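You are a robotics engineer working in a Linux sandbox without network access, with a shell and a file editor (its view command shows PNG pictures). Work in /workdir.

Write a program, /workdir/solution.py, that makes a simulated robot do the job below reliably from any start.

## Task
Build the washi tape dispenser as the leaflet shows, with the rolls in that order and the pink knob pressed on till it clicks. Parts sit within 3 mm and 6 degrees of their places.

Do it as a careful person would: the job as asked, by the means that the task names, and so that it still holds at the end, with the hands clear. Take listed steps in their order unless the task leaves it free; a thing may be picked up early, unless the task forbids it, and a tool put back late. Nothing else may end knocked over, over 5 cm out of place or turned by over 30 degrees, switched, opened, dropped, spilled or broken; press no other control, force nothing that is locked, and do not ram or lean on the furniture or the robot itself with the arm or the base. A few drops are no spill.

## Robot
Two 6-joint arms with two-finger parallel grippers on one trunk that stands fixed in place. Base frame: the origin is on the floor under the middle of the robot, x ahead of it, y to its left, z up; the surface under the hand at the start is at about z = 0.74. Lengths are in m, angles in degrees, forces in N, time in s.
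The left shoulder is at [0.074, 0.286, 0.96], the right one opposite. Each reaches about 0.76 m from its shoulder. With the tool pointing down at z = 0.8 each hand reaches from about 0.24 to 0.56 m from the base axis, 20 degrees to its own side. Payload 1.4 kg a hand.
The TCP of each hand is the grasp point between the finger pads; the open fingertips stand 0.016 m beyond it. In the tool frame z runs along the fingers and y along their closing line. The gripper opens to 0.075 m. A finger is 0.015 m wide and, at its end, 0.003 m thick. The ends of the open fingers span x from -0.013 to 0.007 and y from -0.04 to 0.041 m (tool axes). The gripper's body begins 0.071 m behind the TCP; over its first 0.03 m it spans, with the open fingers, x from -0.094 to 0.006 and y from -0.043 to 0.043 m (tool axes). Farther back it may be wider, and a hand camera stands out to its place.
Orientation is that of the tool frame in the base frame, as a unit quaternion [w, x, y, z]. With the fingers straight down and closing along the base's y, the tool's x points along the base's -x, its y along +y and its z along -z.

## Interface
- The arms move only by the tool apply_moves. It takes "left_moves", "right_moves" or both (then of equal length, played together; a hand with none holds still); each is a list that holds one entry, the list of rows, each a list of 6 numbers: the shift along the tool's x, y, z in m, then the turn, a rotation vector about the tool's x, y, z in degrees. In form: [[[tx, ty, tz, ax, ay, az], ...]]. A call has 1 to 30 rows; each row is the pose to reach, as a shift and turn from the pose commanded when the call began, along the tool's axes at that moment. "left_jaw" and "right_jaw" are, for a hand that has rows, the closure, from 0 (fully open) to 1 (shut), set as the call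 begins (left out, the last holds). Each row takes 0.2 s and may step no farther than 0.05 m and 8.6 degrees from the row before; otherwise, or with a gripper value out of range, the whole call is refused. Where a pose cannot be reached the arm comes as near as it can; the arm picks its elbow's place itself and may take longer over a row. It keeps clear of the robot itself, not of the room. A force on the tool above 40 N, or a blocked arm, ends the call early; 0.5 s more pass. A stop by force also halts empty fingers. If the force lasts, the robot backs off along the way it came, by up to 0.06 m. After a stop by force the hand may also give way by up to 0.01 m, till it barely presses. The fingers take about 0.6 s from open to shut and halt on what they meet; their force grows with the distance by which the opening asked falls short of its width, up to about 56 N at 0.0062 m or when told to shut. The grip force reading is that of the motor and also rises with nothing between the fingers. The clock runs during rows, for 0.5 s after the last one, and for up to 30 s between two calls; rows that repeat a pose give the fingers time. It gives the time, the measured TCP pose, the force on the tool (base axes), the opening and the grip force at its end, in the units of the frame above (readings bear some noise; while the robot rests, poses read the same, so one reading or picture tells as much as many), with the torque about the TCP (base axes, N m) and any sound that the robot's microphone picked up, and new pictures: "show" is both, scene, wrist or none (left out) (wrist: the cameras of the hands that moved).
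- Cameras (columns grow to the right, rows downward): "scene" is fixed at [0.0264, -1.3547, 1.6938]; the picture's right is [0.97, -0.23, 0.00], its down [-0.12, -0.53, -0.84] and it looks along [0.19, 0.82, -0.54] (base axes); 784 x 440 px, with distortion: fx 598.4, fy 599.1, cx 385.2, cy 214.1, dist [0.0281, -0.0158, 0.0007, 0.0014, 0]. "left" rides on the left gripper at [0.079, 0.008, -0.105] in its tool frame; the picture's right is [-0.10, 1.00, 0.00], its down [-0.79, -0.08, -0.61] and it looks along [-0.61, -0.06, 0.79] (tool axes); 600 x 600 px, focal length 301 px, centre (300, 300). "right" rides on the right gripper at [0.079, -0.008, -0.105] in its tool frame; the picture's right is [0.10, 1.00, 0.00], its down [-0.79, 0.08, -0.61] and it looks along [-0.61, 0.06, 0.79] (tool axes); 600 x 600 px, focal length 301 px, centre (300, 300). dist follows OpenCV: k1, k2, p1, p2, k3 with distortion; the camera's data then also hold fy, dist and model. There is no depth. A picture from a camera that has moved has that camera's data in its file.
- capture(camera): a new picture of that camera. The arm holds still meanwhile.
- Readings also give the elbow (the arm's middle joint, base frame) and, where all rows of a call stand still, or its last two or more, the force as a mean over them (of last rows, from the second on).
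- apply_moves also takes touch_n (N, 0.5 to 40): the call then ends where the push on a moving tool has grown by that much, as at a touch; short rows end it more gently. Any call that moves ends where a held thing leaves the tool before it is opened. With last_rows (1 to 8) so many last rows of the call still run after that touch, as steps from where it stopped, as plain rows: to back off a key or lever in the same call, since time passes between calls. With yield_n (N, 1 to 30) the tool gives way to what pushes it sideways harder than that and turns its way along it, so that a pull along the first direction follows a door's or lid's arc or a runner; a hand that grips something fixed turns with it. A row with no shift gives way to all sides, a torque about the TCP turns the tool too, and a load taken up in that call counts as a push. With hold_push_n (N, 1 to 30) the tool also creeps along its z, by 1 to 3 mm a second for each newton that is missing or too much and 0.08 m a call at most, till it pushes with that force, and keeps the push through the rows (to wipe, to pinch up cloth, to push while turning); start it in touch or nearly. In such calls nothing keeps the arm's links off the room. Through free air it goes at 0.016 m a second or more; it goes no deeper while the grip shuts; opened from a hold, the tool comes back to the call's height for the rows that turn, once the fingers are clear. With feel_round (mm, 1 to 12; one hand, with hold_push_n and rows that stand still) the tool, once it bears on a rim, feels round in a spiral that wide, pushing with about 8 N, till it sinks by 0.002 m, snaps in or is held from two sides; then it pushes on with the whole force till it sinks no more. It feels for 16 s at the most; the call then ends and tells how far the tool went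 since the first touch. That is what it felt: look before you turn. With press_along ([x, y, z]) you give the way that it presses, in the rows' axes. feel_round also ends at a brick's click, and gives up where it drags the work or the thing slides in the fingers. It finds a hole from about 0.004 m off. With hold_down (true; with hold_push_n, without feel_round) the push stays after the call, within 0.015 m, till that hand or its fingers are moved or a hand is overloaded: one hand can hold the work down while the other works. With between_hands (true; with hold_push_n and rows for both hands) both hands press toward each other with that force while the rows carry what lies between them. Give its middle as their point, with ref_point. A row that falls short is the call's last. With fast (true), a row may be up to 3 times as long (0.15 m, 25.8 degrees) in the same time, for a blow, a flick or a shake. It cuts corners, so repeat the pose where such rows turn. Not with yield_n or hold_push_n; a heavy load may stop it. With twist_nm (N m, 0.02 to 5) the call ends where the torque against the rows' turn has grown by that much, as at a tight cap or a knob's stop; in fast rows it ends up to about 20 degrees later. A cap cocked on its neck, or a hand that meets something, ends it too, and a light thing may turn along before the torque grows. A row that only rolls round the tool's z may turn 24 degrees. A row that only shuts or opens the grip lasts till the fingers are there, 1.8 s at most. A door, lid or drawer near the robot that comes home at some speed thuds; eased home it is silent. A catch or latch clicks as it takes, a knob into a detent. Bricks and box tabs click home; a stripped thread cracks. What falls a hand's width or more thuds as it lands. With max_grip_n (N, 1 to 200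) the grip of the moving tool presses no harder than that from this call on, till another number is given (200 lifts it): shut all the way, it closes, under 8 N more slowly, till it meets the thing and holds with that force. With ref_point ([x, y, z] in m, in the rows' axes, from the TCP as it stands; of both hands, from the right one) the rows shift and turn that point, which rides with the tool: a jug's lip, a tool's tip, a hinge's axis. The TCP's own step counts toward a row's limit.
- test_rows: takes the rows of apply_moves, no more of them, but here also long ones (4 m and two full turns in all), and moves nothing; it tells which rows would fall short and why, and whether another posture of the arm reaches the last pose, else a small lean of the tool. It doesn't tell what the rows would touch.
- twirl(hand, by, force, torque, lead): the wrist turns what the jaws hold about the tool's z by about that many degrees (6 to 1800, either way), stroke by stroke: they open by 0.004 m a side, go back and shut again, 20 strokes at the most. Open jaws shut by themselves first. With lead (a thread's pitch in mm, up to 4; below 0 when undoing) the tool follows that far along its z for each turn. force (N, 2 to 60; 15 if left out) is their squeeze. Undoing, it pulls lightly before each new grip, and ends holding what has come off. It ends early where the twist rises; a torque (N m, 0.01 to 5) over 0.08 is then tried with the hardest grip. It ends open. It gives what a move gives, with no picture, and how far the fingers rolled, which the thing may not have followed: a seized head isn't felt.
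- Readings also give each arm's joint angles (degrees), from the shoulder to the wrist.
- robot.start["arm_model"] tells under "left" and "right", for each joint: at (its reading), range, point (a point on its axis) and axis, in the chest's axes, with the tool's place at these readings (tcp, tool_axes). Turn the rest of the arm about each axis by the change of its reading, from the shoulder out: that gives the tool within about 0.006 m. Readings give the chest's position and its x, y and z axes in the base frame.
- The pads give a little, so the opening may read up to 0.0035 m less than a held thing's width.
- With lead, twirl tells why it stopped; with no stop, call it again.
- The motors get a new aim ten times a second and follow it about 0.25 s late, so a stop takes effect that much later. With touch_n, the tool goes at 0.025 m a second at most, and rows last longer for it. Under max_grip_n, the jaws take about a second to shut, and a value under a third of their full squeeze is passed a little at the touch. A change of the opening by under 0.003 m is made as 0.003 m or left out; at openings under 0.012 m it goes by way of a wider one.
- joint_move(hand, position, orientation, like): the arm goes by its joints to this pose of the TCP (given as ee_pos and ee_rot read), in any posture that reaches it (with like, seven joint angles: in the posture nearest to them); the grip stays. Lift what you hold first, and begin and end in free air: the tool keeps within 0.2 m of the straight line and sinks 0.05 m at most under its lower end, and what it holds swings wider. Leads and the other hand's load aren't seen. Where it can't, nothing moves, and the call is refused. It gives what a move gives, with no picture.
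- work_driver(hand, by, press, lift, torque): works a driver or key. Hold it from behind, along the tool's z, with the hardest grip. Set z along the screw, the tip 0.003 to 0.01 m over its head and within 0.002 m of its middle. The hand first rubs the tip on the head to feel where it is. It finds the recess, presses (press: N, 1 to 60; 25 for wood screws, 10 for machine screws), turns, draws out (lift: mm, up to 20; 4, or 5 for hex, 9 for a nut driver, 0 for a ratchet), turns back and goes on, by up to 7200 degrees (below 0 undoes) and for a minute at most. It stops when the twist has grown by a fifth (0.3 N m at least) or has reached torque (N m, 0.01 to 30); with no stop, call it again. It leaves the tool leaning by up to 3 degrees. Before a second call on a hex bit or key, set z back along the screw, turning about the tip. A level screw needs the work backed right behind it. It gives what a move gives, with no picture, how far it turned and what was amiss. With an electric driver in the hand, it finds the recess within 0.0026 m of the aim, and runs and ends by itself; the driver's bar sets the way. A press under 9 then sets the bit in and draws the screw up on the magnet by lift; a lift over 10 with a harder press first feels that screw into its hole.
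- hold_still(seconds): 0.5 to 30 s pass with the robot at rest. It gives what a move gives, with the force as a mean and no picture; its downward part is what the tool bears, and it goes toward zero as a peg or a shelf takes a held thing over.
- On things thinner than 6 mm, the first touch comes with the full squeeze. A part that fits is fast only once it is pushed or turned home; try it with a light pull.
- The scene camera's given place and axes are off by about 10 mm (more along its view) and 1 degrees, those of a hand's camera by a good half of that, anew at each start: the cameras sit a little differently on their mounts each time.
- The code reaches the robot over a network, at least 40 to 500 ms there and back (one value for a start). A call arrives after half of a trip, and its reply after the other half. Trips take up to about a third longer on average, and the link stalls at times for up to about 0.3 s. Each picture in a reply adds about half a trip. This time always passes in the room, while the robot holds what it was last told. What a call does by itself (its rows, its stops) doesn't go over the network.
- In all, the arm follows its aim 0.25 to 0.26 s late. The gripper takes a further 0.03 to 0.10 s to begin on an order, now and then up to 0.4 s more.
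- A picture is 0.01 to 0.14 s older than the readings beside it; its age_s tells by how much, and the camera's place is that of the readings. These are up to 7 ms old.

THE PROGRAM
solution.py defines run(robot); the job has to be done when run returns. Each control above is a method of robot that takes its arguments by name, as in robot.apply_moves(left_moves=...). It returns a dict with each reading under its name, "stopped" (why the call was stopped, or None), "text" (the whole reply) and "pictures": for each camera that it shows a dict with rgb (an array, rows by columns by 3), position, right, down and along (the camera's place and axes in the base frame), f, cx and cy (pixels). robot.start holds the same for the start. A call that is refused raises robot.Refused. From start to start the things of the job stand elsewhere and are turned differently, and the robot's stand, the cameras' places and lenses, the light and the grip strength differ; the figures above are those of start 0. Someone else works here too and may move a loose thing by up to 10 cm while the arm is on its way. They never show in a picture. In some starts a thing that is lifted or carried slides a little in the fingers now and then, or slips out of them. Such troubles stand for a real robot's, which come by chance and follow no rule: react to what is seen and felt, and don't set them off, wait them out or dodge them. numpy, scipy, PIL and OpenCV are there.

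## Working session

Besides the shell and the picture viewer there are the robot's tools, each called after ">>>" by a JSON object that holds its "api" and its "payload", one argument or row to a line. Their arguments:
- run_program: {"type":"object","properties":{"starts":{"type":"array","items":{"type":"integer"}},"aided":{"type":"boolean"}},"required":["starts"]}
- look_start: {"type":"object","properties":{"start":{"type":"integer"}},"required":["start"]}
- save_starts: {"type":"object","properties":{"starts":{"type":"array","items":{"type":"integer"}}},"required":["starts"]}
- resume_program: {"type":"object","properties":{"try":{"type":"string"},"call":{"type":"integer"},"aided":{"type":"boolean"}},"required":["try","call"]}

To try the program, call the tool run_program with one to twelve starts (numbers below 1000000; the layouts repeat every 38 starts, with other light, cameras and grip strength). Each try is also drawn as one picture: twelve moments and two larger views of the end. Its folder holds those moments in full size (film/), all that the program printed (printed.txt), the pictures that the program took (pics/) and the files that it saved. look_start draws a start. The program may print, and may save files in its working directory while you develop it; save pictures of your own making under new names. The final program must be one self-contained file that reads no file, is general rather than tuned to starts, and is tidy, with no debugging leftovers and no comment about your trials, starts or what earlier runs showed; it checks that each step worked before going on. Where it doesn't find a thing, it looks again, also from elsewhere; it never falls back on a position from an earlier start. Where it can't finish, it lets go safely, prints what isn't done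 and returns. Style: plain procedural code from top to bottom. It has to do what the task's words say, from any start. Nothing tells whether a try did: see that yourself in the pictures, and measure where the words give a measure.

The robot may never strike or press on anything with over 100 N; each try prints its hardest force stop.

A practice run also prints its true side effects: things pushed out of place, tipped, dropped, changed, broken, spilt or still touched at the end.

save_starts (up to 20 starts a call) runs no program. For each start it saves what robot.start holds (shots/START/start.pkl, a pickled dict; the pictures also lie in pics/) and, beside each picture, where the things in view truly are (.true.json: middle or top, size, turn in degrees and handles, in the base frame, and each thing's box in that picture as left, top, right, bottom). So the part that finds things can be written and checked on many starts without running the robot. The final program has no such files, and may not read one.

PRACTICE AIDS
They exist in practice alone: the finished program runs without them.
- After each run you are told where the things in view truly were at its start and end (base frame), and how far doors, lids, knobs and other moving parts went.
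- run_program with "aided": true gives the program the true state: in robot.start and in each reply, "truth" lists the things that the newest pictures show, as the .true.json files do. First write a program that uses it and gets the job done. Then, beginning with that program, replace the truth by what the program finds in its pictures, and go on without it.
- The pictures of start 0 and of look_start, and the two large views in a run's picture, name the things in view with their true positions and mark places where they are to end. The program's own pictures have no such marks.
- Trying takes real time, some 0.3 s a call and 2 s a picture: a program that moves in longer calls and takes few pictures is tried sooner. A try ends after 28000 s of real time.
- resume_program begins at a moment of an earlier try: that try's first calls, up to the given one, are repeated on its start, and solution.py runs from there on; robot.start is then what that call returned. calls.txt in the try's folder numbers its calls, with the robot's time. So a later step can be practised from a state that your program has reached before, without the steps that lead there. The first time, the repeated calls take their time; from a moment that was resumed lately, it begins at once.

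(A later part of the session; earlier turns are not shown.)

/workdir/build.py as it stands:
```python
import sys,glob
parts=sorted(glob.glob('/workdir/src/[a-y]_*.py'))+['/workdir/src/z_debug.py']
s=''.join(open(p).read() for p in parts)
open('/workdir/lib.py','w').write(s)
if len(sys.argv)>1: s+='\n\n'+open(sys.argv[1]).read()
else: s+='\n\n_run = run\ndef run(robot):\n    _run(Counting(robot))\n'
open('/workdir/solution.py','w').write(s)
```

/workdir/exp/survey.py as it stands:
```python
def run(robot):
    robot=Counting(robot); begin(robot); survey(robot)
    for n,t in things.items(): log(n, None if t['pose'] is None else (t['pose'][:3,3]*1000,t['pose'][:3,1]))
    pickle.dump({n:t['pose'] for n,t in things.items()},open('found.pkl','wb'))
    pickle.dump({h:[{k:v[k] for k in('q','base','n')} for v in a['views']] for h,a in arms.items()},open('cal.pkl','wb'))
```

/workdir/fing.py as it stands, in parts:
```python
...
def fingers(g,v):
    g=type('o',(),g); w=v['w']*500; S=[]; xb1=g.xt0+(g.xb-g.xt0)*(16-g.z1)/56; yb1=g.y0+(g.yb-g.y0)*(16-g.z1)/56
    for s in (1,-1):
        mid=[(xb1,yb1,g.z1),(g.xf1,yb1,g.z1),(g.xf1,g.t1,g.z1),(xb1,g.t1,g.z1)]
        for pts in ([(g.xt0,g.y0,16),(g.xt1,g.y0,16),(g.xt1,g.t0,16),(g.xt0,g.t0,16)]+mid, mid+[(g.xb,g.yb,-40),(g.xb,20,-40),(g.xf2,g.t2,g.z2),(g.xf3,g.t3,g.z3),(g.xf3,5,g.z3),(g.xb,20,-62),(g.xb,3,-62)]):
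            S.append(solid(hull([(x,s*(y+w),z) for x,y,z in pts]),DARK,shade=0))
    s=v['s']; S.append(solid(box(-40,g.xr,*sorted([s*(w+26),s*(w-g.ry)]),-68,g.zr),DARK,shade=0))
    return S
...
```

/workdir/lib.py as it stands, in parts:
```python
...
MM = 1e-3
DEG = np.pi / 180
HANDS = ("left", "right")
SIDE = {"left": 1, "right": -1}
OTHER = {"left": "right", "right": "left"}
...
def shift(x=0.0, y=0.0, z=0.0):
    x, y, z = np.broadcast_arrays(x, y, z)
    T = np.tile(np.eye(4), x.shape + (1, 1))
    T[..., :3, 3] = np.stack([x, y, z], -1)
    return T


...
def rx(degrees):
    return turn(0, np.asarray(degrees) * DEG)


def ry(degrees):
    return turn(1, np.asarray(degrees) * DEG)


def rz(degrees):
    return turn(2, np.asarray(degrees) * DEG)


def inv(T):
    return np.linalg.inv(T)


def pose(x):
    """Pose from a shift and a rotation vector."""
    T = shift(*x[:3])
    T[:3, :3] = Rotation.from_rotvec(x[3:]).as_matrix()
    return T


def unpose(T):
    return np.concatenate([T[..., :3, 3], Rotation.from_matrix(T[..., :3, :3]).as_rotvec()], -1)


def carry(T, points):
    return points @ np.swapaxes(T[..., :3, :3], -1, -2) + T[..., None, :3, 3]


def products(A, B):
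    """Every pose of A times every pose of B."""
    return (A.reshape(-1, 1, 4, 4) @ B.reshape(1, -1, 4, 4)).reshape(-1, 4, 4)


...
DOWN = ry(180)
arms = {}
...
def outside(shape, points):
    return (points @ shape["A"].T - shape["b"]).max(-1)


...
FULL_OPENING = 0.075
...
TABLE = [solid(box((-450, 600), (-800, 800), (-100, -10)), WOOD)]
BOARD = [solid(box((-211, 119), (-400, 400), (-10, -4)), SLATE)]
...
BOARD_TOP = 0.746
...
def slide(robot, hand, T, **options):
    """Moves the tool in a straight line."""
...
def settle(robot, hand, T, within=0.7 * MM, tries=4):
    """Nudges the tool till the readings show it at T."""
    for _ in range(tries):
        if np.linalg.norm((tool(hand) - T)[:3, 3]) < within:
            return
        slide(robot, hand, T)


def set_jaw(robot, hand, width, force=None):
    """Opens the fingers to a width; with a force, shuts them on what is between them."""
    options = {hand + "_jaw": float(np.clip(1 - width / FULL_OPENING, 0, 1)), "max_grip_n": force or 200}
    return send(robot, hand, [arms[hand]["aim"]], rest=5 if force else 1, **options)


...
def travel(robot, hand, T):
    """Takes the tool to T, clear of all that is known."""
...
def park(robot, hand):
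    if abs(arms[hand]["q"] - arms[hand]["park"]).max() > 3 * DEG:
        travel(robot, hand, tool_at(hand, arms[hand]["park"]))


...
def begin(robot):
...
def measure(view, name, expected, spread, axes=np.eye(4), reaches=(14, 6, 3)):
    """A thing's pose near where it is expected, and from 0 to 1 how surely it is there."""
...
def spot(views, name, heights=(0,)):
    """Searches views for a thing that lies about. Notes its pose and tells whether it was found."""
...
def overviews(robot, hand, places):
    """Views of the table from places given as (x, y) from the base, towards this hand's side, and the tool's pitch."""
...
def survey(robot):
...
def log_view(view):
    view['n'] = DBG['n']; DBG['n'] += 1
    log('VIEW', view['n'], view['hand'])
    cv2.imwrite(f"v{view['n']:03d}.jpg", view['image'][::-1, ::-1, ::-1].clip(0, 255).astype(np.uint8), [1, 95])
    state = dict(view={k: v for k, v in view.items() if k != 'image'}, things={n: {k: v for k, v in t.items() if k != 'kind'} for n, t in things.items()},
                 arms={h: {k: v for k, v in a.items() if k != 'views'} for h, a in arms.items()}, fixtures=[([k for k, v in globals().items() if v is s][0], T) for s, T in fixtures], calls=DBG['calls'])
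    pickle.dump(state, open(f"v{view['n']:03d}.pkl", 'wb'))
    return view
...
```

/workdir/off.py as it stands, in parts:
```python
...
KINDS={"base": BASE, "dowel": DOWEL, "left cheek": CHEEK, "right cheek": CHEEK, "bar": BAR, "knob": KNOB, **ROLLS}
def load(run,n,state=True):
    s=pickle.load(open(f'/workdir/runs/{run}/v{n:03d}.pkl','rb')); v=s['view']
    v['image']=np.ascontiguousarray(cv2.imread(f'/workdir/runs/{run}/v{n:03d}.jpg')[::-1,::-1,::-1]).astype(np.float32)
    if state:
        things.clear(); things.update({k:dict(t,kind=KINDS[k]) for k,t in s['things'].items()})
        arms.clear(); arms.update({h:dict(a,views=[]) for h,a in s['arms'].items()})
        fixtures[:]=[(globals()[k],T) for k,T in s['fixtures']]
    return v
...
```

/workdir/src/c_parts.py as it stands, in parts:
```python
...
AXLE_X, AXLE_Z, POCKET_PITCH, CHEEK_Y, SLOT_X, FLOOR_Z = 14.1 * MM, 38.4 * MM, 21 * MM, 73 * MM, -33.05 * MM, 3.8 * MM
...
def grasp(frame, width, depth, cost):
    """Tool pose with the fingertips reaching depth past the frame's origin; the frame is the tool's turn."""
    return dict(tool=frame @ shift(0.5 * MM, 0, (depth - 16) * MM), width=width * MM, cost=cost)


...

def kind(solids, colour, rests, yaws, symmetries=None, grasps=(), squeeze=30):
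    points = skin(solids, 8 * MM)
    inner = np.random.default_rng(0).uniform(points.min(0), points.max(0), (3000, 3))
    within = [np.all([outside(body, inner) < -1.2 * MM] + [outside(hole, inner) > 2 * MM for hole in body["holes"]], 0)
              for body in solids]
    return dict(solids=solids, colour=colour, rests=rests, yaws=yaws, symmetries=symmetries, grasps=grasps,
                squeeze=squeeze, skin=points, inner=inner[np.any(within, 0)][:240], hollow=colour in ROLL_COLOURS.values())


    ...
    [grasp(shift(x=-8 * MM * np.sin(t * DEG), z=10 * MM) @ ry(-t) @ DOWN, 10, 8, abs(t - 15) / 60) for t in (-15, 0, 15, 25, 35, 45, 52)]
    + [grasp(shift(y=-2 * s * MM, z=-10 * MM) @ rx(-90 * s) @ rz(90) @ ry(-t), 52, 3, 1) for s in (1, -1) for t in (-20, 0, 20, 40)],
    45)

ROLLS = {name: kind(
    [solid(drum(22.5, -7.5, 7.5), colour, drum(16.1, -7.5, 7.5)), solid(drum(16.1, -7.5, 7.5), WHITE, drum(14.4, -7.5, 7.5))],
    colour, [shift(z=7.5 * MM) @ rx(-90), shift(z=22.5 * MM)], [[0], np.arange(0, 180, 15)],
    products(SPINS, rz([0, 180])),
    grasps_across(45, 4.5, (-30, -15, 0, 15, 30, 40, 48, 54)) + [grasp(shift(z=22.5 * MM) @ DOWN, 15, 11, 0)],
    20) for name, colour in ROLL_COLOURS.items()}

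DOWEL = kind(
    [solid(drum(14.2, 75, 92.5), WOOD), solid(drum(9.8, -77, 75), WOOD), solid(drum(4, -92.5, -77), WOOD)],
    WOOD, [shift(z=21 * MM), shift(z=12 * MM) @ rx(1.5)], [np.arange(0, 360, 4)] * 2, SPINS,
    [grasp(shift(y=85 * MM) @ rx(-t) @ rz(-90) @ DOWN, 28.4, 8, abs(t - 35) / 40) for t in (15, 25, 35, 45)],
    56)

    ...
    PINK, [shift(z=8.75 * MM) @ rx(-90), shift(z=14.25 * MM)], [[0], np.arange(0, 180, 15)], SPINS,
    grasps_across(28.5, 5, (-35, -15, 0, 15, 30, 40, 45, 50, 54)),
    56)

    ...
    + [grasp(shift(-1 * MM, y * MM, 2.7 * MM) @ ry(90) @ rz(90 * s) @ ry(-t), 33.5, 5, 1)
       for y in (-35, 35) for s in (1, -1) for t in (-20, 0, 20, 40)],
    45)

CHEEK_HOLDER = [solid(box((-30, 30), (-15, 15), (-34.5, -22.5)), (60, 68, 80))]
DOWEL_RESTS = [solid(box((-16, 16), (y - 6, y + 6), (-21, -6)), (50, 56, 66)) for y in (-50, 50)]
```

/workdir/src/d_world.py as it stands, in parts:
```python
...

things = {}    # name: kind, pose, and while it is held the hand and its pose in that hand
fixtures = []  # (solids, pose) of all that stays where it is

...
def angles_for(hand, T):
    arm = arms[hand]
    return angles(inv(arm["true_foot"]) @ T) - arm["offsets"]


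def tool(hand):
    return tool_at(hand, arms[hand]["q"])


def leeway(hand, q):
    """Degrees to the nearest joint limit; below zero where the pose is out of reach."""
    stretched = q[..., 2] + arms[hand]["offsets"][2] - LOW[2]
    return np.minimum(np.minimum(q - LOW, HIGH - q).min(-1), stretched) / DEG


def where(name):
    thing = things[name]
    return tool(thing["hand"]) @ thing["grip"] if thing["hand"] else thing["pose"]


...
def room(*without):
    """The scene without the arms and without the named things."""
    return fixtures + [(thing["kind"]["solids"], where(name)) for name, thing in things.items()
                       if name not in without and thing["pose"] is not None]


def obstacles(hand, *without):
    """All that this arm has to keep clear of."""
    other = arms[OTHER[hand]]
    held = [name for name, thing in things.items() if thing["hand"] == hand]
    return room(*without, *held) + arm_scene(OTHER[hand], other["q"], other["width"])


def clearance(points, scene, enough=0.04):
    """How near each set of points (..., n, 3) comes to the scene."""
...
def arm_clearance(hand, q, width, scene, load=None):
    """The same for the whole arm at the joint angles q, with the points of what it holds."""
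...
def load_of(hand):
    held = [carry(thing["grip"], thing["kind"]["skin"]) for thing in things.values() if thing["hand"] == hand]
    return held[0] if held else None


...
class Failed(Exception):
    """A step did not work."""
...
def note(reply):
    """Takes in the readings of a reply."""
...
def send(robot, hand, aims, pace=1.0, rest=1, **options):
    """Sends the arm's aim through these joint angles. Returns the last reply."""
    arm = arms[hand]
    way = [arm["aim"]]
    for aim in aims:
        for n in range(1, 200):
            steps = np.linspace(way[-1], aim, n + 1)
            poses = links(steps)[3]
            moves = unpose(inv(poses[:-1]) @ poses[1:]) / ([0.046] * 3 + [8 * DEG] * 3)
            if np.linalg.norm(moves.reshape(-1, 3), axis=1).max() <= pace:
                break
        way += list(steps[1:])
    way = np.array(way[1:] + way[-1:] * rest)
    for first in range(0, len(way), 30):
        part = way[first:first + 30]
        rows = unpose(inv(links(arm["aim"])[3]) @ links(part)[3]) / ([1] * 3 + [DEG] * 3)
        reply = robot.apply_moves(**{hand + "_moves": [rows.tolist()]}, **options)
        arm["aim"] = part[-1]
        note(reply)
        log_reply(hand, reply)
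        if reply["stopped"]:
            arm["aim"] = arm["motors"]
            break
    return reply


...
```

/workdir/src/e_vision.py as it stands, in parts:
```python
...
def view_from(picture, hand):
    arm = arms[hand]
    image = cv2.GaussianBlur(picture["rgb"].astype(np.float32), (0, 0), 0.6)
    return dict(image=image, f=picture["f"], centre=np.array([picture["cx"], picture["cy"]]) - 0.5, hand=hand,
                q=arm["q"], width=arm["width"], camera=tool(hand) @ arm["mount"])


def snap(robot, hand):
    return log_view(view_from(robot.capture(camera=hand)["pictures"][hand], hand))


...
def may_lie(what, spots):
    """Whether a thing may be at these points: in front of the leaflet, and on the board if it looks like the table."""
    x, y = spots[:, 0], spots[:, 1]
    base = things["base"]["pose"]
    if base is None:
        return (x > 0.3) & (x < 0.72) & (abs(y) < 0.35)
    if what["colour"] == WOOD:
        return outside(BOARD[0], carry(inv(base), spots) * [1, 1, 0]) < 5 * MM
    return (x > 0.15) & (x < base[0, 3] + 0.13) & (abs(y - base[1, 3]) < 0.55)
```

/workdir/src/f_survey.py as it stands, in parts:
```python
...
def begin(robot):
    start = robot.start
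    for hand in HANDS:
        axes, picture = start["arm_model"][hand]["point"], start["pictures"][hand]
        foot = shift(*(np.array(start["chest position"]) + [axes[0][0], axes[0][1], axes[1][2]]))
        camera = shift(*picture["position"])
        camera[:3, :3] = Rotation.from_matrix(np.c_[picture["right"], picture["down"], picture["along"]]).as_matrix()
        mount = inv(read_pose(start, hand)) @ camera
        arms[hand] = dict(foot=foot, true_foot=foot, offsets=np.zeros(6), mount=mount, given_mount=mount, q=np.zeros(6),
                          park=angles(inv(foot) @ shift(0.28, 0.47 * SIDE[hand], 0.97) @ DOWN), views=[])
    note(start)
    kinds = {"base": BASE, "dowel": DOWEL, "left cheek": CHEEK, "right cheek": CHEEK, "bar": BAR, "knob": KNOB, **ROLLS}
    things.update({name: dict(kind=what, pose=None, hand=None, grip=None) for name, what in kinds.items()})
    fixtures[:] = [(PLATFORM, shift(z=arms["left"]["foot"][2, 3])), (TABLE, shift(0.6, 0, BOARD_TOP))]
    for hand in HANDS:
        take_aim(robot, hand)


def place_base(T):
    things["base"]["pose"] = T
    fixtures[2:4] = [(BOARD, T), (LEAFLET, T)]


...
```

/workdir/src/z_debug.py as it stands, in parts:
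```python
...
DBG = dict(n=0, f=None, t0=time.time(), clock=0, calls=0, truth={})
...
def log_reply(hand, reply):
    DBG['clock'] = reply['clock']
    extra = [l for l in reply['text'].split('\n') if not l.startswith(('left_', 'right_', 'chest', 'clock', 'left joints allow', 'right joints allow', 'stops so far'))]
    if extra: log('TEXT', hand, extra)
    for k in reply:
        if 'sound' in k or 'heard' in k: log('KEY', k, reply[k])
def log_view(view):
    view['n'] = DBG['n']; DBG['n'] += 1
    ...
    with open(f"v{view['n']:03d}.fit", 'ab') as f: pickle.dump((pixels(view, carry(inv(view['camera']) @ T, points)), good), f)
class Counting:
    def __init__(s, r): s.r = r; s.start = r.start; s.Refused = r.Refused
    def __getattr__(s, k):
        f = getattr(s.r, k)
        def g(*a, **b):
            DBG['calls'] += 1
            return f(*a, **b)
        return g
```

```bash
cd /workdir && python3 - <<'E'
p='src/d_world.py'; s=open(p).read()
s=s.replace('''things = {}    # name: kind, pose, and while it is held the hand and its pose in that hand
''','''things = {}    # name: its kind, what it is on (a hand, the base or None for the table) and its pose there
''')
s=s.replace('''    return tool(thing["hand"]) @ thing["grip"] if thing["hand"] else thing["pose"]
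''','''    return frame_of(thing["on"]) @ thing["pose"]


def record(name, T, on=None):
    things[name].update(on=on, pose=inv(frame_of(on)) @ T)
''')
s=s.replace('''def where(name):''','''def frame_of(holder):
    return np.eye(4) if holder is None else things["base"]["pose"] if holder == "base" else tool(holder)


def where(name):''')
s=s.replace('''if thing["hand"] == hand]
    return room''','''if thing["on"] == hand]
    return room''')
s=s.replace('''[carry(thing["grip"], thing["kind"]["skin"]) for thing in things.values() if thing["hand"] == hand]''','''[carry(thing["pose"], thing["kind"]["skin"]) for thing in things.values() if thing["on"] == hand]''')
s=s.replace('''            if np.linalg.norm(moves.reshape(-1, 3), axis=1).max() <= pace:''','''            if max(np.linalg.norm(moves.reshape(-1, 3), axis=1).max(), abs(aim - way[-1]).max() / n / (8 * DEG)) <= pace:''')
open(p,'w').write(s)
p='src/e_vision.py'; s=open(p).read()
s=s.replace('''    return log_view(view_from(robot.capture(camera=hand)["pictures"][hand], hand))
''','''    """A view from the hand's camera, taken with the arm at rest."""
    for _ in range(4):
        before = arms[hand]["motors"]
        reply = robot.capture(camera=hand)
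        note(reply)
        if abs(arms[hand]["motors"] - before).max() < 0.08 * DEG:
            break
        log("still moving", (arms[hand]["motors"] - before) / DEG)
    return log_view(view_from(reply["pictures"][hand], hand))
''')
open(p,'w').write(s)
p='src/f_survey.py'; s=open(p).read()
s=s.replace('dict(kind=what, pose=None, hand=None, grip=None)','dict(kind=what, on=None, pose=None)')
open(p,'w').write(s)
p='off.py'; s=open(p).read()
s=s.replace("dict(t,kind=KINDS[k])","dict(dict(on=None),**t,kind=KINDS[k]) if 'on' not in t else dict(t,kind=KINDS[k])")
s+='''
LAY=pickle.load(open('/workdir/layouts.pkl','rb'))
def layout(k):
    load('010_start0',19)
    for a in arms.values(): a.update(true_foot=a['foot'],offsets=np.zeros(6),q=a['park'],width=0.075)
    L=LAY[k]; get=lambda n:[t for t in L if t['name']==n]
    d=get('dowel')[0]['centre']; B=shift(d[0]+.163,d[1],BOARD_TOP); del fixtures[2:]
    for t in things.values(): t.update(on=None,pose=None)
    place_base(B)
    things['dowel']['pose']=B@shift(-.163,0,.021); fixtures.append((DOWEL_RESTS,where('dowel')))
    for h in HANDS: things[h+' cheek']['pose']=B@shift(-.136,.17*SIDE[h],.033); fixtures.append((CHEEK_HOLDER,where(h+' cheek')))
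    def tilt(t): return ry(-t['tilt'])
    for n,t in zip(ROLLS,get('patterned roll')): things[n]['pose']=shift(*t['centre'])@tilt(t)@rx(-90)
    for t in get('end knob'): things['knob']['pose']=shift(*t['centre'][:2],t['centre'][2]+.001)@tilt(t)@rx(-90)
    for t in get('tear bar'): things['bar']['pose']=shift(*t['centre'][:2],t['centre'][2]-.002*(t['tilt']<10))@rz(t['yaw']+90)@ry(t['tilt'])
'''
open(p,'w').write(s)
E
cat > src/g_plan.py <<'E'


# ---------------------------------------------------------------- choosing grasps

def reach_cost(hand, tools, approach):
    """Grows as the arm nears its limits at these tool poses or at the start of their approach; inf beyond them."""
    ends = np.array([tools, shift(*approach) @ tools, tools @ shift(z=-0.045)])
    q = angles_for(hand, ends)
    spare = leeway(hand, q).min(0)
    cost = 4 * np.exp(-np.maximum(spare, 0) / 7) + 0.15 * ((q[0] / [2, 9, 9, 2, 1, 2]) ** 2).sum(-1)
    return np.where((spare > 0) & (tools[..., 2, 2] < -0.2), cost, np.inf)


def hold_costs(hand, what, poses, scene, approach, play):
    """For each pose of a part and each of its grasps: the cost of holding it so, and the tool's pose.

    The fingers need play beyond the part's width.
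    """
    costs, chosen = [], []
    for hold in what["grasps"]:
        tools = poses[:, None] @ what["symmetries"] @ hold["tool"]
        cost = reach_cost(hand, tools, approach)
        order = np.argsort(cost, 1)[:, :8 if len(poses) == 1 else 3]
        tools, cost = np.take_along_axis(tools, order[..., None, None], 1), np.take_along_axis(cost, order, 1)
        able = np.isfinite(cost)
        if able.any():
            gap = arm_clearance(hand, angles_for(hand, tools[able]), min(hold["width"] + play, FULL_OPENING), scene)
            cost[able] += np.where(gap > 0, 3 * np.exp(-np.maximum(gap, 0) / (3 * MM)), np.inf)
        best = np.arange(len(poses)), cost.argmin(1)
        costs.append(cost[best])
        chosen.append(tools[best])
    return np.stack(costs, 1), np.stack(chosen, 1)


def free_spots(name, count):
    """Places on the board with the most room around them, where both hands reach."""
    base = things["base"]["pose"]
    grid = np.array([(x, y, BOARD_TOP + 0.012) for x in np.arange(0.28, 0.56, 0.015) for y in np.arange(-0.3, 0.31, 0.015)])
    grid = grid[outside(BOARD[0], carry(inv(board_pose()), grid) * [1, 1, 0] - [0, 0, 0.007]) < 0]
    grid = grid[outside(BOARD[0], carry(inv(board_pose()), grid) * [1, 1, 0] - [0.035, 0, 0.007]) < 0]
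    scene = [item for item in room(name) if item[0] is not BOARD and item[0] is not TABLE]
    merit = clearance(grid, scene, 0.09) - 0.12 * abs(grid[:, 1])
    spots = []
    for i in np.argsort(-merit):
        if len(spots) < count and all(np.linalg.norm(grid[i] - spot) > 0.05 for spot in spots):
            spots.append(grid[i])
    return np.array(spots) * [1, 1, 0] + [0, 0, BOARD_TOP]


def plan(name, goal):
    """The hand and tool pose to pick a part with, and where to set it down for a new grasp (None: at its goal)."""
    what, scene = things[name]["kind"], room(name)
    prices = np.array([hold["cost"] for hold in what["grasps"]])
    unhindered = room(name, *[key for key in ROLLS if name in ROLLS and things[key]["on"] == "base"])
    picks, onward, stops = {}, {}, {hand: [None] * len(prices) for hand in HANDS}
    for hand in HANDS:
        picks[hand] = hold_costs(hand, what, where(name)[None], scene, UP, PLAY)
        onward[hand] = hold_costs(hand, what, goal[None], unhindered, what["approach"], 3 * MM)[0][0] + prices
        if hand not in what["hands"]:
            onward[hand][:] = np.inf
    if min((picks[hand][0][0] + onward[hand]).min() for hand in HANDS) > RELAY_COST:
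        rests = np.array([rz(yaw) @ rest for rest, yaws in what["stands"] for yaw in yaws])
        places = products(shift(*free_spots(name, 8).T), rests)
        places = places[clearance(carry(places, what["skin"]), scene[4:], 0.02).min(1) > 0.012]
        there = {hand: hold_costs(hand, what, places, scene, UP, PLAY)[0] for hand in HANDS}
        for _ in range(2):
            remaining = RELAY_COST + np.min([(there[hand] + onward[hand]).min(1) for hand in HANDS], 0)
            for hand in HANDS:
                relayed = there[hand] + remaining[:, None] + prices
                for g in np.flatnonzero(relayed.min(0) < onward[hand]):
                    onward[hand][g], stops[hand][g] = relayed[:, g].min(), places[relayed[:, g].argmin()]
    hand = min(HANDS, key=lambda hand: (picks[hand][0][0] + onward[hand]).min())
    total = picks[hand][0][0] + onward[hand]
    g = total.argmin()
    log("plan", name, hand, g, picks[hand][0][0][g], onward[hand][g], None if stops[hand][g] is None else unpose(stops[hand][g]) / ([MM] * 3 + [DEG] * 3))
    if not np.isfinite(total[g]):
        raise Failed("no grasp within reach")
    return hand, what["grasps"][g], stops[hand][g]
E
python3 - <<'E'
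p='/workdir/src/g_plan.py'; s=open(p).read()
s=s.replace('''
def reach_cost''','''
UP, PLAY, RELAY_COST = (0, 0, 0.035), 14 * MM, 2.5


def reach_cost''',1)
s=s.replace('''    base = things["base"]["pose"]
    grid = np.array([(x, y, BOARD_TOP + 0.012) for x in np.arange(0.28, 0.56, 0.015) for y in np.arange(-0.3, 0.31, 0.015)])
    grid = grid[outside(BOARD[0], carry(inv(board_pose()), grid) * [1, 1, 0] - [0, 0, 0.007]) < 0]
    grid = grid[outside(BOARD[0], carry(inv(board_pose()), grid) * [1, 1, 0] - [0.035, 0, 0.007]) < 0]
    scene = [item for item in room(name) if item[0] is not BOARD and item[0] is not TABLE]
    merit = clearance(grid, scene, 0.09) - 0.12 * abs(grid[:, 1])
''','''    grid = np.array([(x, y, BOARD_TOP + 0.012) for x in np.arange(0.28, 0.56, 0.015) for y in np.arange(-0.3, 0.31, 0.015)])
    x, y, _ = carry(inv(fixtures[2][1]), grid).T
    grid = grid[(x > -0.175) & (x < 0.07) & (abs(y) < 0.35)]
    merit = clearance(grid, room(name)[4:], 0.09) - 0.12 * abs(grid[:, 1])
''')
open(p,'w').write(s)
p='/workdir/src/c_parts.py'; s=open(p).read()
s=s.replace('''def kind(solids, colour, rests, yaws, symmetries=None, grasps=(), squeeze=30):
''','''def kind(solids, colour, rests, yaws, symmetries=None, grasps=(), squeeze=30, stands=(), approach=(0, 0, 0.035), hands=HANDS):
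''')
s=s.replace('squeeze=squeeze, skin','squeeze=squeeze, stands=stands, approach=approach, hands=hands, skin')
s=s.replace('''for s in (1, -1) for t in (-20, 0, 20, 40)],
    45)

ROLLS''','''for s in (1, -1) for t in (-30, 0, 30, 45, 54)],
    45, [(shift(z=5 * MM) @ rx(90), range(0, 360, 45))])

ROLLS''')
s=s.replace('''(-30, -15, 0, 15, 30, 40, 48, 54)) + [grasp(shift(z=22.5 * MM) @ DOWN, 15, 11, 0)],
    20)''','''(-35, -15, 0, 15, 30, 40, 45, 50, 54)) + [grasp(shift(z=22.5 * MM) @ DOWN, 15, 9, 0)],
    20, [(shift(z=7.5 * MM) @ rx(-90), [0]), (shift(z=22.5 * MM), range(0, 180, 30))])''')
s=s.replace('''(15, 25, 35, 45)],
    56)''','''(0, 15, 25, 35, 45)],
    56, [(shift(z=12 * MM) @ rx(1.5), range(0, 360, 45))], (0, 0.18, 0), ["left"])''')
s=s.replace('''(-35, -15, 0, 15, 30, 40, 45, 50, 54)),
    56)''','''(-35, -15, 0, 15, 30, 40, 45, 50, 54)),
    56, [(shift(z=8.75 * MM) @ rx(-90), [0])], (0, -0.03, 0), ["right"])''')
s=s.replace('''for y in (-35, 35) for s in (1, -1) for t in (-20, 0, 20, 40)],
    45)''','''for y in (-40, 40) for s in (1, -1) for t in (-20, 0, 20, 40)],
    45, [(shift(z=14 * MM), range(0, 180, 30)), (shift(z=7 * MM) @ ry(90), range(0, 360, 60)), (shift(z=65 * MM) @ rx(90), range(0, 360, 45))])''')
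s=s.replace('''CHEEK_HOLDER =''','''GOALS = {"left cheek": shift(AXLE_X, CHEEK_Y, AXLE_Z), "right cheek": shift(AXLE_X, -CHEEK_Y, AXLE_Z),
         **{name: shift(AXLE_X, (2.5 - k) * POCKET_PITCH, AXLE_Z) for k, name in enumerate(ROLLS)},
         "dowel": shift(AXLE_X, 3 * MM, AXLE_Z), "knob": shift(AXLE_X, -86.75 * MM, AXLE_Z), "bar": shift(SLOT_X, 0, 17.8 * MM)}

CHEEK_HOLDER =''')
open(p,'w').write(s)
E
python3 build.py exp/survey.py; cat > /tmp/plan.py <<'E'
exec(open('/workdir/off.py').read())
def log(*a):
    global LAST; LAST=a
for k in (map(int,sys.argv[1:]) if sys.argv[1:] else sorted(LAY)):
    layout(k); out=[]; t0=time.time()
    for name,G in GOALS.items():
        if things[name]['pose'] is None: continue
        s=name[:3]+':'
        for i in range(4):
            try: hand,hold,stop=plan(name,where('base')@G)
            except Failed: s+='FAIL'; break
            s+=f"{hand[0].upper()}{LAST[3]}"
            if stop is None: s+=f"({LAST[4]:.1f},{LAST[5]:.1f})"; break
            s+=f"({LAST[4]:.1f})>"; record(name,stop)
        record(name,where('base')@G,'base'); out.append(s)
    print(k,' '.join(out),f"{time.time()-t0:.0f}s",flush=True)
E
python3 /tmp/plan.py 0 1 4 6 7 14 23 29
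```

```text
0 lef:L1(0.0,0.5) rig:R2(0.5,0.1) red:R7(0.7)>L9(0.2,1.3) ora:L4(0.4)>R0(0.7,1.6) yel:R0(0.9,1.3) gre:L0(0.9,1.3) blu:R7(0.8)>R9(0.0,0.1) pur:R7(0.8)>R9(0.0,1.3) dow:FAIL kno:R0(2.0,2.0) bar:L16(0.1,1.1) 6s
1 lef:L2(0.0,0.1) rig:R4(0.1,0.5) red:R0(0.5)>L9(0.1,1.4) ora:R7(0.8)>R9(0.0,0.4) yel:R0(0.8,1.4) gre:L0(0.8,1.4) blu:R7(0.7)>R9(0.0,0.1) pur:L0(1.0)>R9(0.0,2.7) dow:FAIL kno:R7(0.4,2.8) bar:L16(0.1,1.5) 6s
4 lef:L5(0.1,0.6) rig:R3(0.1,0.3) red:R0(0.9)>R9(0.1,3.0) ora:L0(0.6)>R9(0.1,0.1) yel:R0(2.0,1.8) gre:L0(1.9)>R9(0.1,0.0) blu:R5(5.4)>R0(0.8)>R9(0.1,0.1) pur:L0(0.6)>R9(0.1,2.5) dow:FAIL kno:R6(0.3,1.7) bar:R18(0.1,2.5) 10s
6 lef:L2(0.5,0.1) rig:R1(0.0,0.5) red:R7(0.5)>R9(0.0,1.4) ora:L7(0.8)>L9(0.0,0.1) yel:R0(0.8,1.3) gre:L0(0.6,1.3) blu:R7(0.7)>R9(0.0,0.1) pur:R7(0.9)>R9(0.0,1.3) dow:FAIL kno:R1(0.4)>R5(0.3,1.8) bar:FAIL 8s
7 lef:L3(0.0,0.5) rig:R2(0.0,0.1) red:R0(0.6)>L9(0.0,2.6) ora:L7(0.5)>L9(0.0,0.1) yel:R0(0.7,1.6) gre:L7(0.7)>L9(0.0,0.1) blu:R5(0.4)>L0(0.5,1.7) pur:L7(0.7)>R9(0.7,1.4) dow:FAIL kno:R5(0.2,1.7) bar:R35(2.4)>L18(0.4,2.7) 10s
14 lef:L3(0.0,0.3) rig:L4(0.1,0.5) red:R7(0.4)>L9(0.2,2.5) ora:L0(0.9)>L9(0.1,0.0) yel:R7(0.7)>L9(0.2,0.0) gre:L7(0.7)>L9(0.0,0.0) blu:R7(0.7)>L9(0.2,0.1) pur:L0(0.8)>L9(0.1,2.6) dow:FAIL kno:R0(0.7,1.9) bar:L16(0.2,1.7) 9s
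23 lef:L4(0.0,0.5) rig:R6(0.1,0.8) red:R0(1.5)>L9(0.1,2.9) ora:L0(0.8)>L9(0.2,0.1) yel:R0(1.6)>L9(0.1,0.0) gre:FAIL blu:R0(0.7)>L9(0.0,0.1) pur:L7(0.8)>R0(0.8)>L9(0.0,3.0) dow:FAIL kno:R0(0.4,1.9) bar:L33(0.2,7.2) 8s
29 lef:L5(0.0,0.6) rig:R5(0.0,0.6) red:R0(0.6)>L9(0.2,3.0) ora:L7(0.5)>L9(0.0,0.2) yel:R0(1.2)>R9(0.1,0.2) gre:L7(1.0)>L9(0.0)>R9(0.1,0.1) blu:R7(0.4)>R9(0.0,0.1) pur:L0(1.8)>R9(0.2,3.0) dow:FAIL kno:R7(0.3,1.9) bar:FAIL 9s
```

```bash
cd /workdir && cat > /tmp/t.py <<'E'
exec(open('/workdir/off.py').read())
for k in (0,4,14,23,29):
    layout(k)
    for name,G in GOALS.items():
        if name=='dowel': break
        record(name,where('base')@G,'base')
    for T,ap in ((where('dowel'),UP),(where('base')@GOALS['dowel'],(0,.18,0))):
        for hold in DOWEL['grasps']:
            tools=T@DOWEL['symmetries']@hold['tool']; c=reach_cost('left',tools,ap); i=c.argmin()
            q=angles_for('left',tools[i:i+1]); 
            print(k,f'{c[i]:.2f}',q[0]/DEG,tools[i][:3,2],arm_clearance('left',q,.04,room('dowel'))/MM)
E
python3 /tmp/t.py
```

```text
0 0.07 [-48.26  25.14 125.4   29.47  -0.   -41.74] [ 0. -0. -1.] [10.13]
0 0.08 [-41.71  16.91 136.85  16.14 -11.14 -47.31] [ 0.   -0.26 -0.97] [14.57]
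0 0.11 [-31.06  23.29 129.78  25.81 -28.88 -55.31] [-0.23 -0.42 -0.88] [9.44]
0 0.14 [-25.9   21.77 135.38  18.53 -37.49 -57.88] [-0.21 -0.57 -0.79] [9.26]
0 0.19 [-20.65  22.18 140.17  11.13 -46.57 -60.3 ] [-0.18 -0.71 -0.68] [9.38]
0 0.10 [-33.83  37.46 101.3   28.69   8.28 -57.08] [ 0.26 -0.   -0.97] [-4.19]
0 0.14 [-28.07  31.14 111.61  17.1   -6.36 -62.79] [ 0.25 -0.26 -0.93] [-5.55]
0 0.25 [-23.69  28.96 116.74  10.58 -17.02 -66.05] [ 0.23 -0.42 -0.88] [-4.42]
0 0.50 [-17.06  36.71 102.73  28.95 -33.25 -69.46] [ 0.   -0.57 -0.82] [-2.83]
0 0.89 [-11.9   48.05  86.61  48.13 -46.86 -73.06] [-0.18 -0.71 -0.68] [-0.52]
4 0.08 [-46.77  48.58  85.3   35.71  10.87 -44.22] [ 0.26 -0.   -0.97] [8.52]
4 0.06 [-42.5   39.79 101.43  17.73  -1.25 -49.25] [ 0.25 -0.26 -0.93] [9.89]
4 0.06 [-39.1   36.2  109.92   6.75 -10.37 -51.74] [ 0.23 -0.42 -0.88] [9.44]
4 0.08 [-35.36  34.53 116.81  -3.88 -20.19 -53.45] [ 0.21 -0.57 -0.79] [9.26]
4 0.10 [-31.45  34.91 122.11 -14.58 -30.51 -54.2 ] [ 0.18 -0.71 -0.68] [9.38]
4 0.11 [-38.58  61.73  70.22  10.03  26.16 -60.58] [ 0.71 -0.   -0.71] [-4.19]
4 0.08 [-32.26  58.97  66.74  21.13   2.23 -62.45] [ 0.48 -0.26 -0.84] [-4.73]
4 0.09 [-29.18  55.16  75.75  11.62  -8.51 -64.73] [ 0.45 -0.42 -0.78] [-3.44]
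4 0.12 [-25.9   53.51  81.71   3.67 -19.7  -66.31] [ 0.41 -0.57 -0.71] [-2.33]
4 0.17 [-22.59  53.77  85.2   -3.29 -31.13 -67.13] [ 0.35 -0.71 -0.61] [-0.52]
14 0.08 [-22.5   28.18 122.96  14.95   5.68 -68.2 ] [ 0.26 -0.   -0.97] [8.52]
14 0.09 [-14.79  24.18 128.52   9.05 -10.75 -75.47] [ 0.25 -0.26 -0.93] [9.89]
14 0.14 [ -9.2   23.8  130.33   7.01 -22.31 -80.39] [ 0.23 -0.42 -0.88] [9.44]
14 0.24 [ -3.63  25.37 130.48   6.75 -33.99 -85.77] [ 0.21 -0.57 -0.79] [9.26]
14 0.45 [  1.24  47.04  94.12  55.03 -44.67 -91.68] [-0.18 -0.71 -0.68] [9.02]
14 0.25 [-17.01  44.54 107.1  -15.37  11.94 -77.79] [ 0.71 -0.   -0.71] [-4.19]
14 0.37 [-11.75  47.13 122.19 -50.33  -4.76 -84.14] [ 0.84 -0.26 -0.48] [-5.55]
14 0.60 [ -7.06  47.32 122.78 -51.5  -18.84 -86.28] [ 0.78 -0.42 -0.45] [-5.22]
14 1.32 [ -2.48  48.58 121.17 -50.58 -32.84 -88.53] [ 0.71 -0.57 -0.41] [-2.83]
14 inf [  1.24  79.56  23.2   78.49 -44.99 -91.76] [ 0.   -0.71 -0.71] [-0.52]
23 0.07 [-26.38  38.9  103.71  23.89   6.6  -64.4 ] [ 0.26 -0.   -0.97] [8.52]
23 0.08 [-20.16  34.04 111.62  15.19  -9.02 -70.3 ] [ 0.25 -0.26 -0.93] [9.89]
23 0.10 [-15.6   32.84 115.03  10.93 -20.12 -73.94] [ 0.23 -0.42 -0.88] [9.44]
23 0.14 [-12.31  30.25 132.55 -19.17 -28.23 -77.9 ] [ 0.41 -0.57 -0.71] [4.78]
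23 0.22 [ -7.26  33.02 131.92 -20.64 -41.06 -81.66] [ 0.35 -0.71 -0.61] [4.88]
23 0.16 [-19.49  61.04  63.03  27.37   9.6  -72.96] [ 0.5  -0.   -0.87] [-4.19]
23 0.23 [-16.77  53.81 104.71 -39.64  -0.37 -81.71] [ 0.84 -0.26 -0.48] [-5.55]
23 0.31 [-12.76  53.6  106.38 -42.16 -13.82 -83.47] [ 0.78 -0.42 -0.45] [-5.22]
23 0.48 [ -8.72  54.64 105.69 -42.87 -27.35 -85.11] [ 0.71 -0.57 -0.41] [-2.83]
23 1.04 [ -4.93  56.85 102.68 -41.74 -40.68 -86.75] [ 0.61 -0.71 -0.35] [-2.26]
29 0.08 [-37.79  48.9   84.79  34.35   9.13 -53.17] [ 0.26 -0.   -0.97] [8.52]
29 0.06 [-32.93  41.43  98.34  19.64  -4.67 -58.21] [ 0.25 -0.26 -0.93] [9.89]
29 0.07 [-29.21  38.6  105.15  11.1  -14.74 -60.83] [ 0.23 -0.42 -0.88] [9.44]
29 0.09 [-25.26  37.53 110.36   3.22 -25.36 -62.86] [ 0.21 -0.57 -0.79] [9.26]
29 0.12 [-21.29  38.24 114.04  -4.3  -36.33 -64.19] [ 0.18 -0.71 -0.68] [9.38]
29 0.11 [-31.    64.38  65.35   9.67  21.36 -66.98] [ 0.71 -0.   -0.71] [-4.19]
29 0.11 [-24.93  64.53  55.75  26.53  -1.78 -68.58] [ 0.48 -0.26 -0.84] [-4.73]
29 0.13 [-21.8   60.98  64.03  18.63 -12.95 -70.73] [ 0.45 -0.42 -0.78] [-3.44]
29 0.19 [-19.86  55.62  87.68 -15.23 -20.04 -75.19] [ 0.58 -0.57 -0.58] [-2.52]
29 0.28 [-17.23  59.81  96.92 -42.73 -29.61 -80.19] [ 0.61 -0.71 -0.35] [-2.26]
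```

```bash
cd /workdir && python3 - <<'E'
p='/workdir/src/c_parts.py'; s=open(p).read()
s=s.replace('''[grasp(shift(y=85 * MM) @ rx(-t) @ rz(-90) @ DOWN, 28.4, 8, abs(t - 35) / 40) for t in (0, 15, 25, 35, 45)]''','''[grasp(shift(y=y * MM) @ rx(-t) @ rz(-90) @ DOWN, 28.4, 5, abs(t - 33) / 10) for t, y in ((25, 91), (33, 89), (42, 88))]''')
open(p,'w').write(s)
p='/workdir/src/g_plan.py'; s=open(p).read()
s=s.replace("ends = np.array([tools, shift(*approach) @ tools, tools @ shift(z=-0.045)])","ends = np.array([tools, shift(*approach) @ tools])")
s=s.replace('''def free_spots''','''def best_hold(hand, name, T, hold, approach=UP, play=PLAY):
    """The easiest tool pose for this grasp of the part at T, among those that its symmetry allows."""
    what = dict(things[name]["kind"], grasps=[hold])
    cost, tools = hold_costs(hand, what, T[None], hindrances(name, T), approach, play, -3 * MM)
    if not np.isfinite(cost[0, 0]):
        raise Failed("no room for the hand")
    return tools[0, 0]


def hindrances(name, T):
    """The scene for a hand that holds a part at T; the rolls in the pockets give way to the fingers."""
    among_rolls = name in ROLLS and np.linalg.norm((inv(where("base")) @ T - GOALS[name])[:3, 3]) < 0.01
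    return room(name, *[key for key in ROLLS if among_rolls and things[key]["on"] == "base"])


def free_spots''')
s=s.replace('''def hold_costs(hand, what, poses, scene, approach, play):''','''def hold_costs(hand, what, poses, scene, approach, play, least_gap=0.0):''')
s=s.replace('''np.where(gap > 0, 3 * np.exp(-np.maximum(gap, 0) / (3 * MM)), np.inf)''','''np.where(gap > least_gap, 3 * np.exp(-np.maximum(gap, least_gap) / (3 * MM)), np.inf)''')
s=s.replace('''    unhindered = room(name, *[key for key in ROLLS if name in ROLLS and things[key]["on"] == "base"])
''','')
s=s.replace('goal[None], unhindered,','goal[None], hindrances(name, goal),')
open(p,'w').write(s)
p='/workdir/src/z_debug.py'; s=open(p).read()
s=s.replace('''    if extra: log('TEXT', hand, extra)
''','''    if extra: log('TEXT', hand, extra)
    a = arms[hand]
    with open('moves.txt', 'a') as f: print(DBG['calls'], hand, *np.r_[a['motors'] / DEG, (a['aim'] - a['motors']) / DEG, a['force'], reply[hand + '_torque'], tool(hand)[:3, 3] / MM, a['width'] / MM, reply[hand + '_grasp_force']].round(2), file=f)
''')
s=s.replace('''class Counting:''','''def dp(T): return unpose(T) / ([MM] * 3 + [DEG] * 3)
def dump_state():
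    pickle.dump(dict(things={n: {k: v for k, v in t.items() if k != 'kind'} for n, t in things.items()}, arms={h: {k: v for k, v in a.items() if k != 'views'} for h, a in arms.items()},
                fixtures=[([k for k, v in globals().items() if v is s][0], T) for s, T in fixtures]), open(f"state{DBG['calls']:03d}.pkl", 'wb'))
    log('STATE', DBG['calls'])
class Counting:''')
open(p,'w').write(s)
E
cat > src/h_hands.py <<'E'


# ---------------------------------------------------------------- picking and placing

def distance(A, B):
    return np.linalg.norm((A - B)[:3, 3])


def find(robot, name):
    """Searches the table for a part that is not where it was."""
    things[name].update(on=None, pose=None)
    for hand in HANDS:
        park(robot, OTHER[hand])
        if spot(overviews(robot, hand, [(-0.17, 0.06, 0), (-0.02, 0.22, 20), (-0.17, 0.28, 0)]), name):
            return
    raise Failed(f"the {name} is not in sight")


def see_base(view):
    T, sureness = measure(view, "base", where("base"), (3, 3, 2, 1, 1, 1.5), reaches=(10, 5, 3))
    if sureness < 0.6:
        raise Failed("the base is not where it was")
    record("base", T)


def see_grip(view, name, spread=(2, 0.7, 2, 1.5, 4, 1.5)):
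    """Measures how a part sits in the fingers."""
    hand = view["hand"]
    T, sureness = measure(view, name, where(name), spread, tool(hand), (8, 5, 3))
    if sureness > 0.5:
        record(name, T, hand)
    return sureness > 0.5


def pick(robot, hand, name, hold):
    what = things[name]["kind"]
    park(robot, OTHER[hand])
    set_jaw(robot, hand, hold["width"] + PLAY)
    for _ in range(3):
        expected = where(name)
        travel(robot, hand, shift(*UP) @ best_hold(hand, name, expected, hold))
        T, sureness = measure(snap(robot, hand), name, expected, (5, 5, 2.5, 5, 5, 5))
        if sureness < 0.6:
            things[name]["pose"] = None
            raise Failed(f"the {name} is not where it was")
        record(name, T)
        if distance(T, expected) < 5 * MM:
            break
    tools = T @ what["symmetries"] @ hold["tool"]
    target = tools[np.einsum("nij,ij->n", tools[:, :3, :3], tool(hand)[:3, :3]).argmax()]
    slide(robot, hand, target)
    settle(robot, hand, target, MM)
    log("at grasp", dp(inv(target) @ tool(hand)))
    set_jaw(robot, hand, 0, what["squeeze"])
    log("width", arms[hand]["width"] / MM, hold["width"] / MM)
    if not -5 * MM < arms[hand]["width"] - hold["width"] < 2 * MM:
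        raise Failed(f"the fingers missed the {name}")
    x, _, z, _, pitch, _ = unpose(inv(tool(hand)) @ target)
    things[name].update(on=hand, pose=pose([x, 0, z, 0, pitch, 0]) @ inv(target) @ T)
    slide(robot, hand, shift(*UP) @ tool(hand))


def carrying_pose(hand, name, T, approach, play):
    """The part's pose, alike to T by symmetry, at which the hand that has it is most at ease."""
    grip = things[name]["pose"]
    return best_hold(hand, name, T, dict(tool=inv(grip), width=arms[hand]["width"]), approach, play) @ grip


def bring_to(robot, hand, name, T, move=slide, **options):
    return move(robot, hand, T @ inv(things[name]["pose"]), **options)


def let_go(robot, hand, name, width, on=None):
    T = where(name)
    set_jaw(robot, hand, width)
    record(name, T, on)
    slide(robot, hand, shift(*UP) @ tool(hand))


def set_down(robot, hand, name, hold, place):
    T = carrying_pose(hand, name, place, UP, PLAY)
    bring_to(robot, hand, name, shift(z=0.015) @ T, travel)
    see_grip(snap(robot, hand), name)
    bring_to(robot, hand, name, shift(z=-MM) @ T)
    log("set down", dp(inv(shift(*T[:3, 3])) @ where(name) @ inv(T) @ shift(*T[:3, 3])))
    let_go(robot, hand, name, hold["width"] + PLAY)


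def seat(robot, hand, name, hold):
    """Lowers a part into its mortise, pocket or slot."""
    goal = inv(where("base")) @ carrying_pose(hand, name, where("base") @ GOALS[name], UP, 3 * MM)

    def miss():
        return unpose(shift(*-goal[:3, 3]) @ inv(where("base")) @ where(name) @ inv(goal) @ shift(*goal[:3, 3]))

    bring_to(robot, hand, name, where("base") @ shift(z=0.028) @ goal, travel)
    for look in range(5):
        view = snap(robot, hand)
        see_base(view)
        see_grip(view, name)
        log("hover", miss() / ([MM] * 3 + [DEG] * 3))
        if look and np.linalg.norm(miss()[:2]) < 0.5 * MM:
            break
        bring_to(robot, hand, name, where("base") @ shift(z=0.015) @ goal)
    bring_to(robot, hand, name, where("base") @ shift(z=-0.002) @ goal)
    log("down", miss() / ([MM] * 3 + [DEG] * 3))
    view = snap(robot, hand)
    see_base(view)
    see_grip(view, name)
    log("down seen", miss() / ([MM] * 3 + [DEG] * 3))
    let_go(robot, hand, name, hold["width"] + 3 * MM, "base")
    things[name]["pose"] = GOALS[name]
    view = snap(robot, hand)
    see_base(view)
    T, sureness = measure(view, name, where(name), (3, 3, 3, 4, 4, 4))
    log("seated", name, sureness, dp(inv(where(name)) @ T))


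def bring(robot, name):
    for _ in range(4):
        if things[name]["pose"] is None:
            find(robot, name)
        hand, hold, stop = plan(name, where("base") @ GOALS[name])
        try:
            pick(robot, hand, name, hold)
        except Failed as why:
            log("FAILED", why)
            continue
        if stop is None:
            return seat(robot, hand, name, hold)
        set_down(robot, hand, name, hold, stop)
E
cat > exp/first.py <<'E'
def run(robot):
    robot=Counting(robot); begin(robot); survey(robot); dump_state()
    for name in ["left cheek","right cheek",*ROLLS]:
        try: bring(robot,name)
        except Failed as e: log("GAVE UP",name,e); return
        dump_state()
E
python3 build.py exp/first.py; python3 /tmp/plan.py 0 14 29
```

```text
0 lef:L1(0.0,0.5) rig:R2(0.5,0.1) red:R7(0.7)>L9(0.2,1.3) ora:L4(0.4)>R0(0.7,1.6) yel:R0(0.9,1.3) gre:L0(0.9,1.3) blu:R7(0.7)>R9(0.0,0.1) pur:R7(0.8)>R9(0.0,1.3) dow:L1(0.2,1.9) kno:R0(2.0,2.0) bar:L16(0.1,1.0) 5s
14 lef:L3(0.0,0.3) rig:L4(0.1,0.5) red:R7(0.4)>L9(0.7,2.5) ora:L0(0.9)>L9(0.1,0.0) yel:R7(0.7)>L9(0.7,0.0) gre:L7(0.7)>L9(0.0,0.0) blu:R0(0.9)>L9(0.0,0.1) pur:L0(0.8)>L9(0.1,2.6) dow:L1(0.2,3.9) kno:R0(0.7,1.9) bar:L16(0.1,1.7) 9s
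29 lef:L5(0.0,0.6) rig:R5(0.0,0.6) red:R0(0.6)>L9(0.2,3.0) ora:L7(0.4)>L9(0.0,0.2) yel:R0(1.2)>R9(0.1,0.2) gre:L7(1.0)>L9(0.0)>R9(0.1,0.1) blu:R7(0.4)>R9(0.0,0.1) pur:L0(1.8)>R9(0.2,3.0) dow:L2(0.1,2.0) kno:R7(0.3,1.9) bar:FAIL 10s
```

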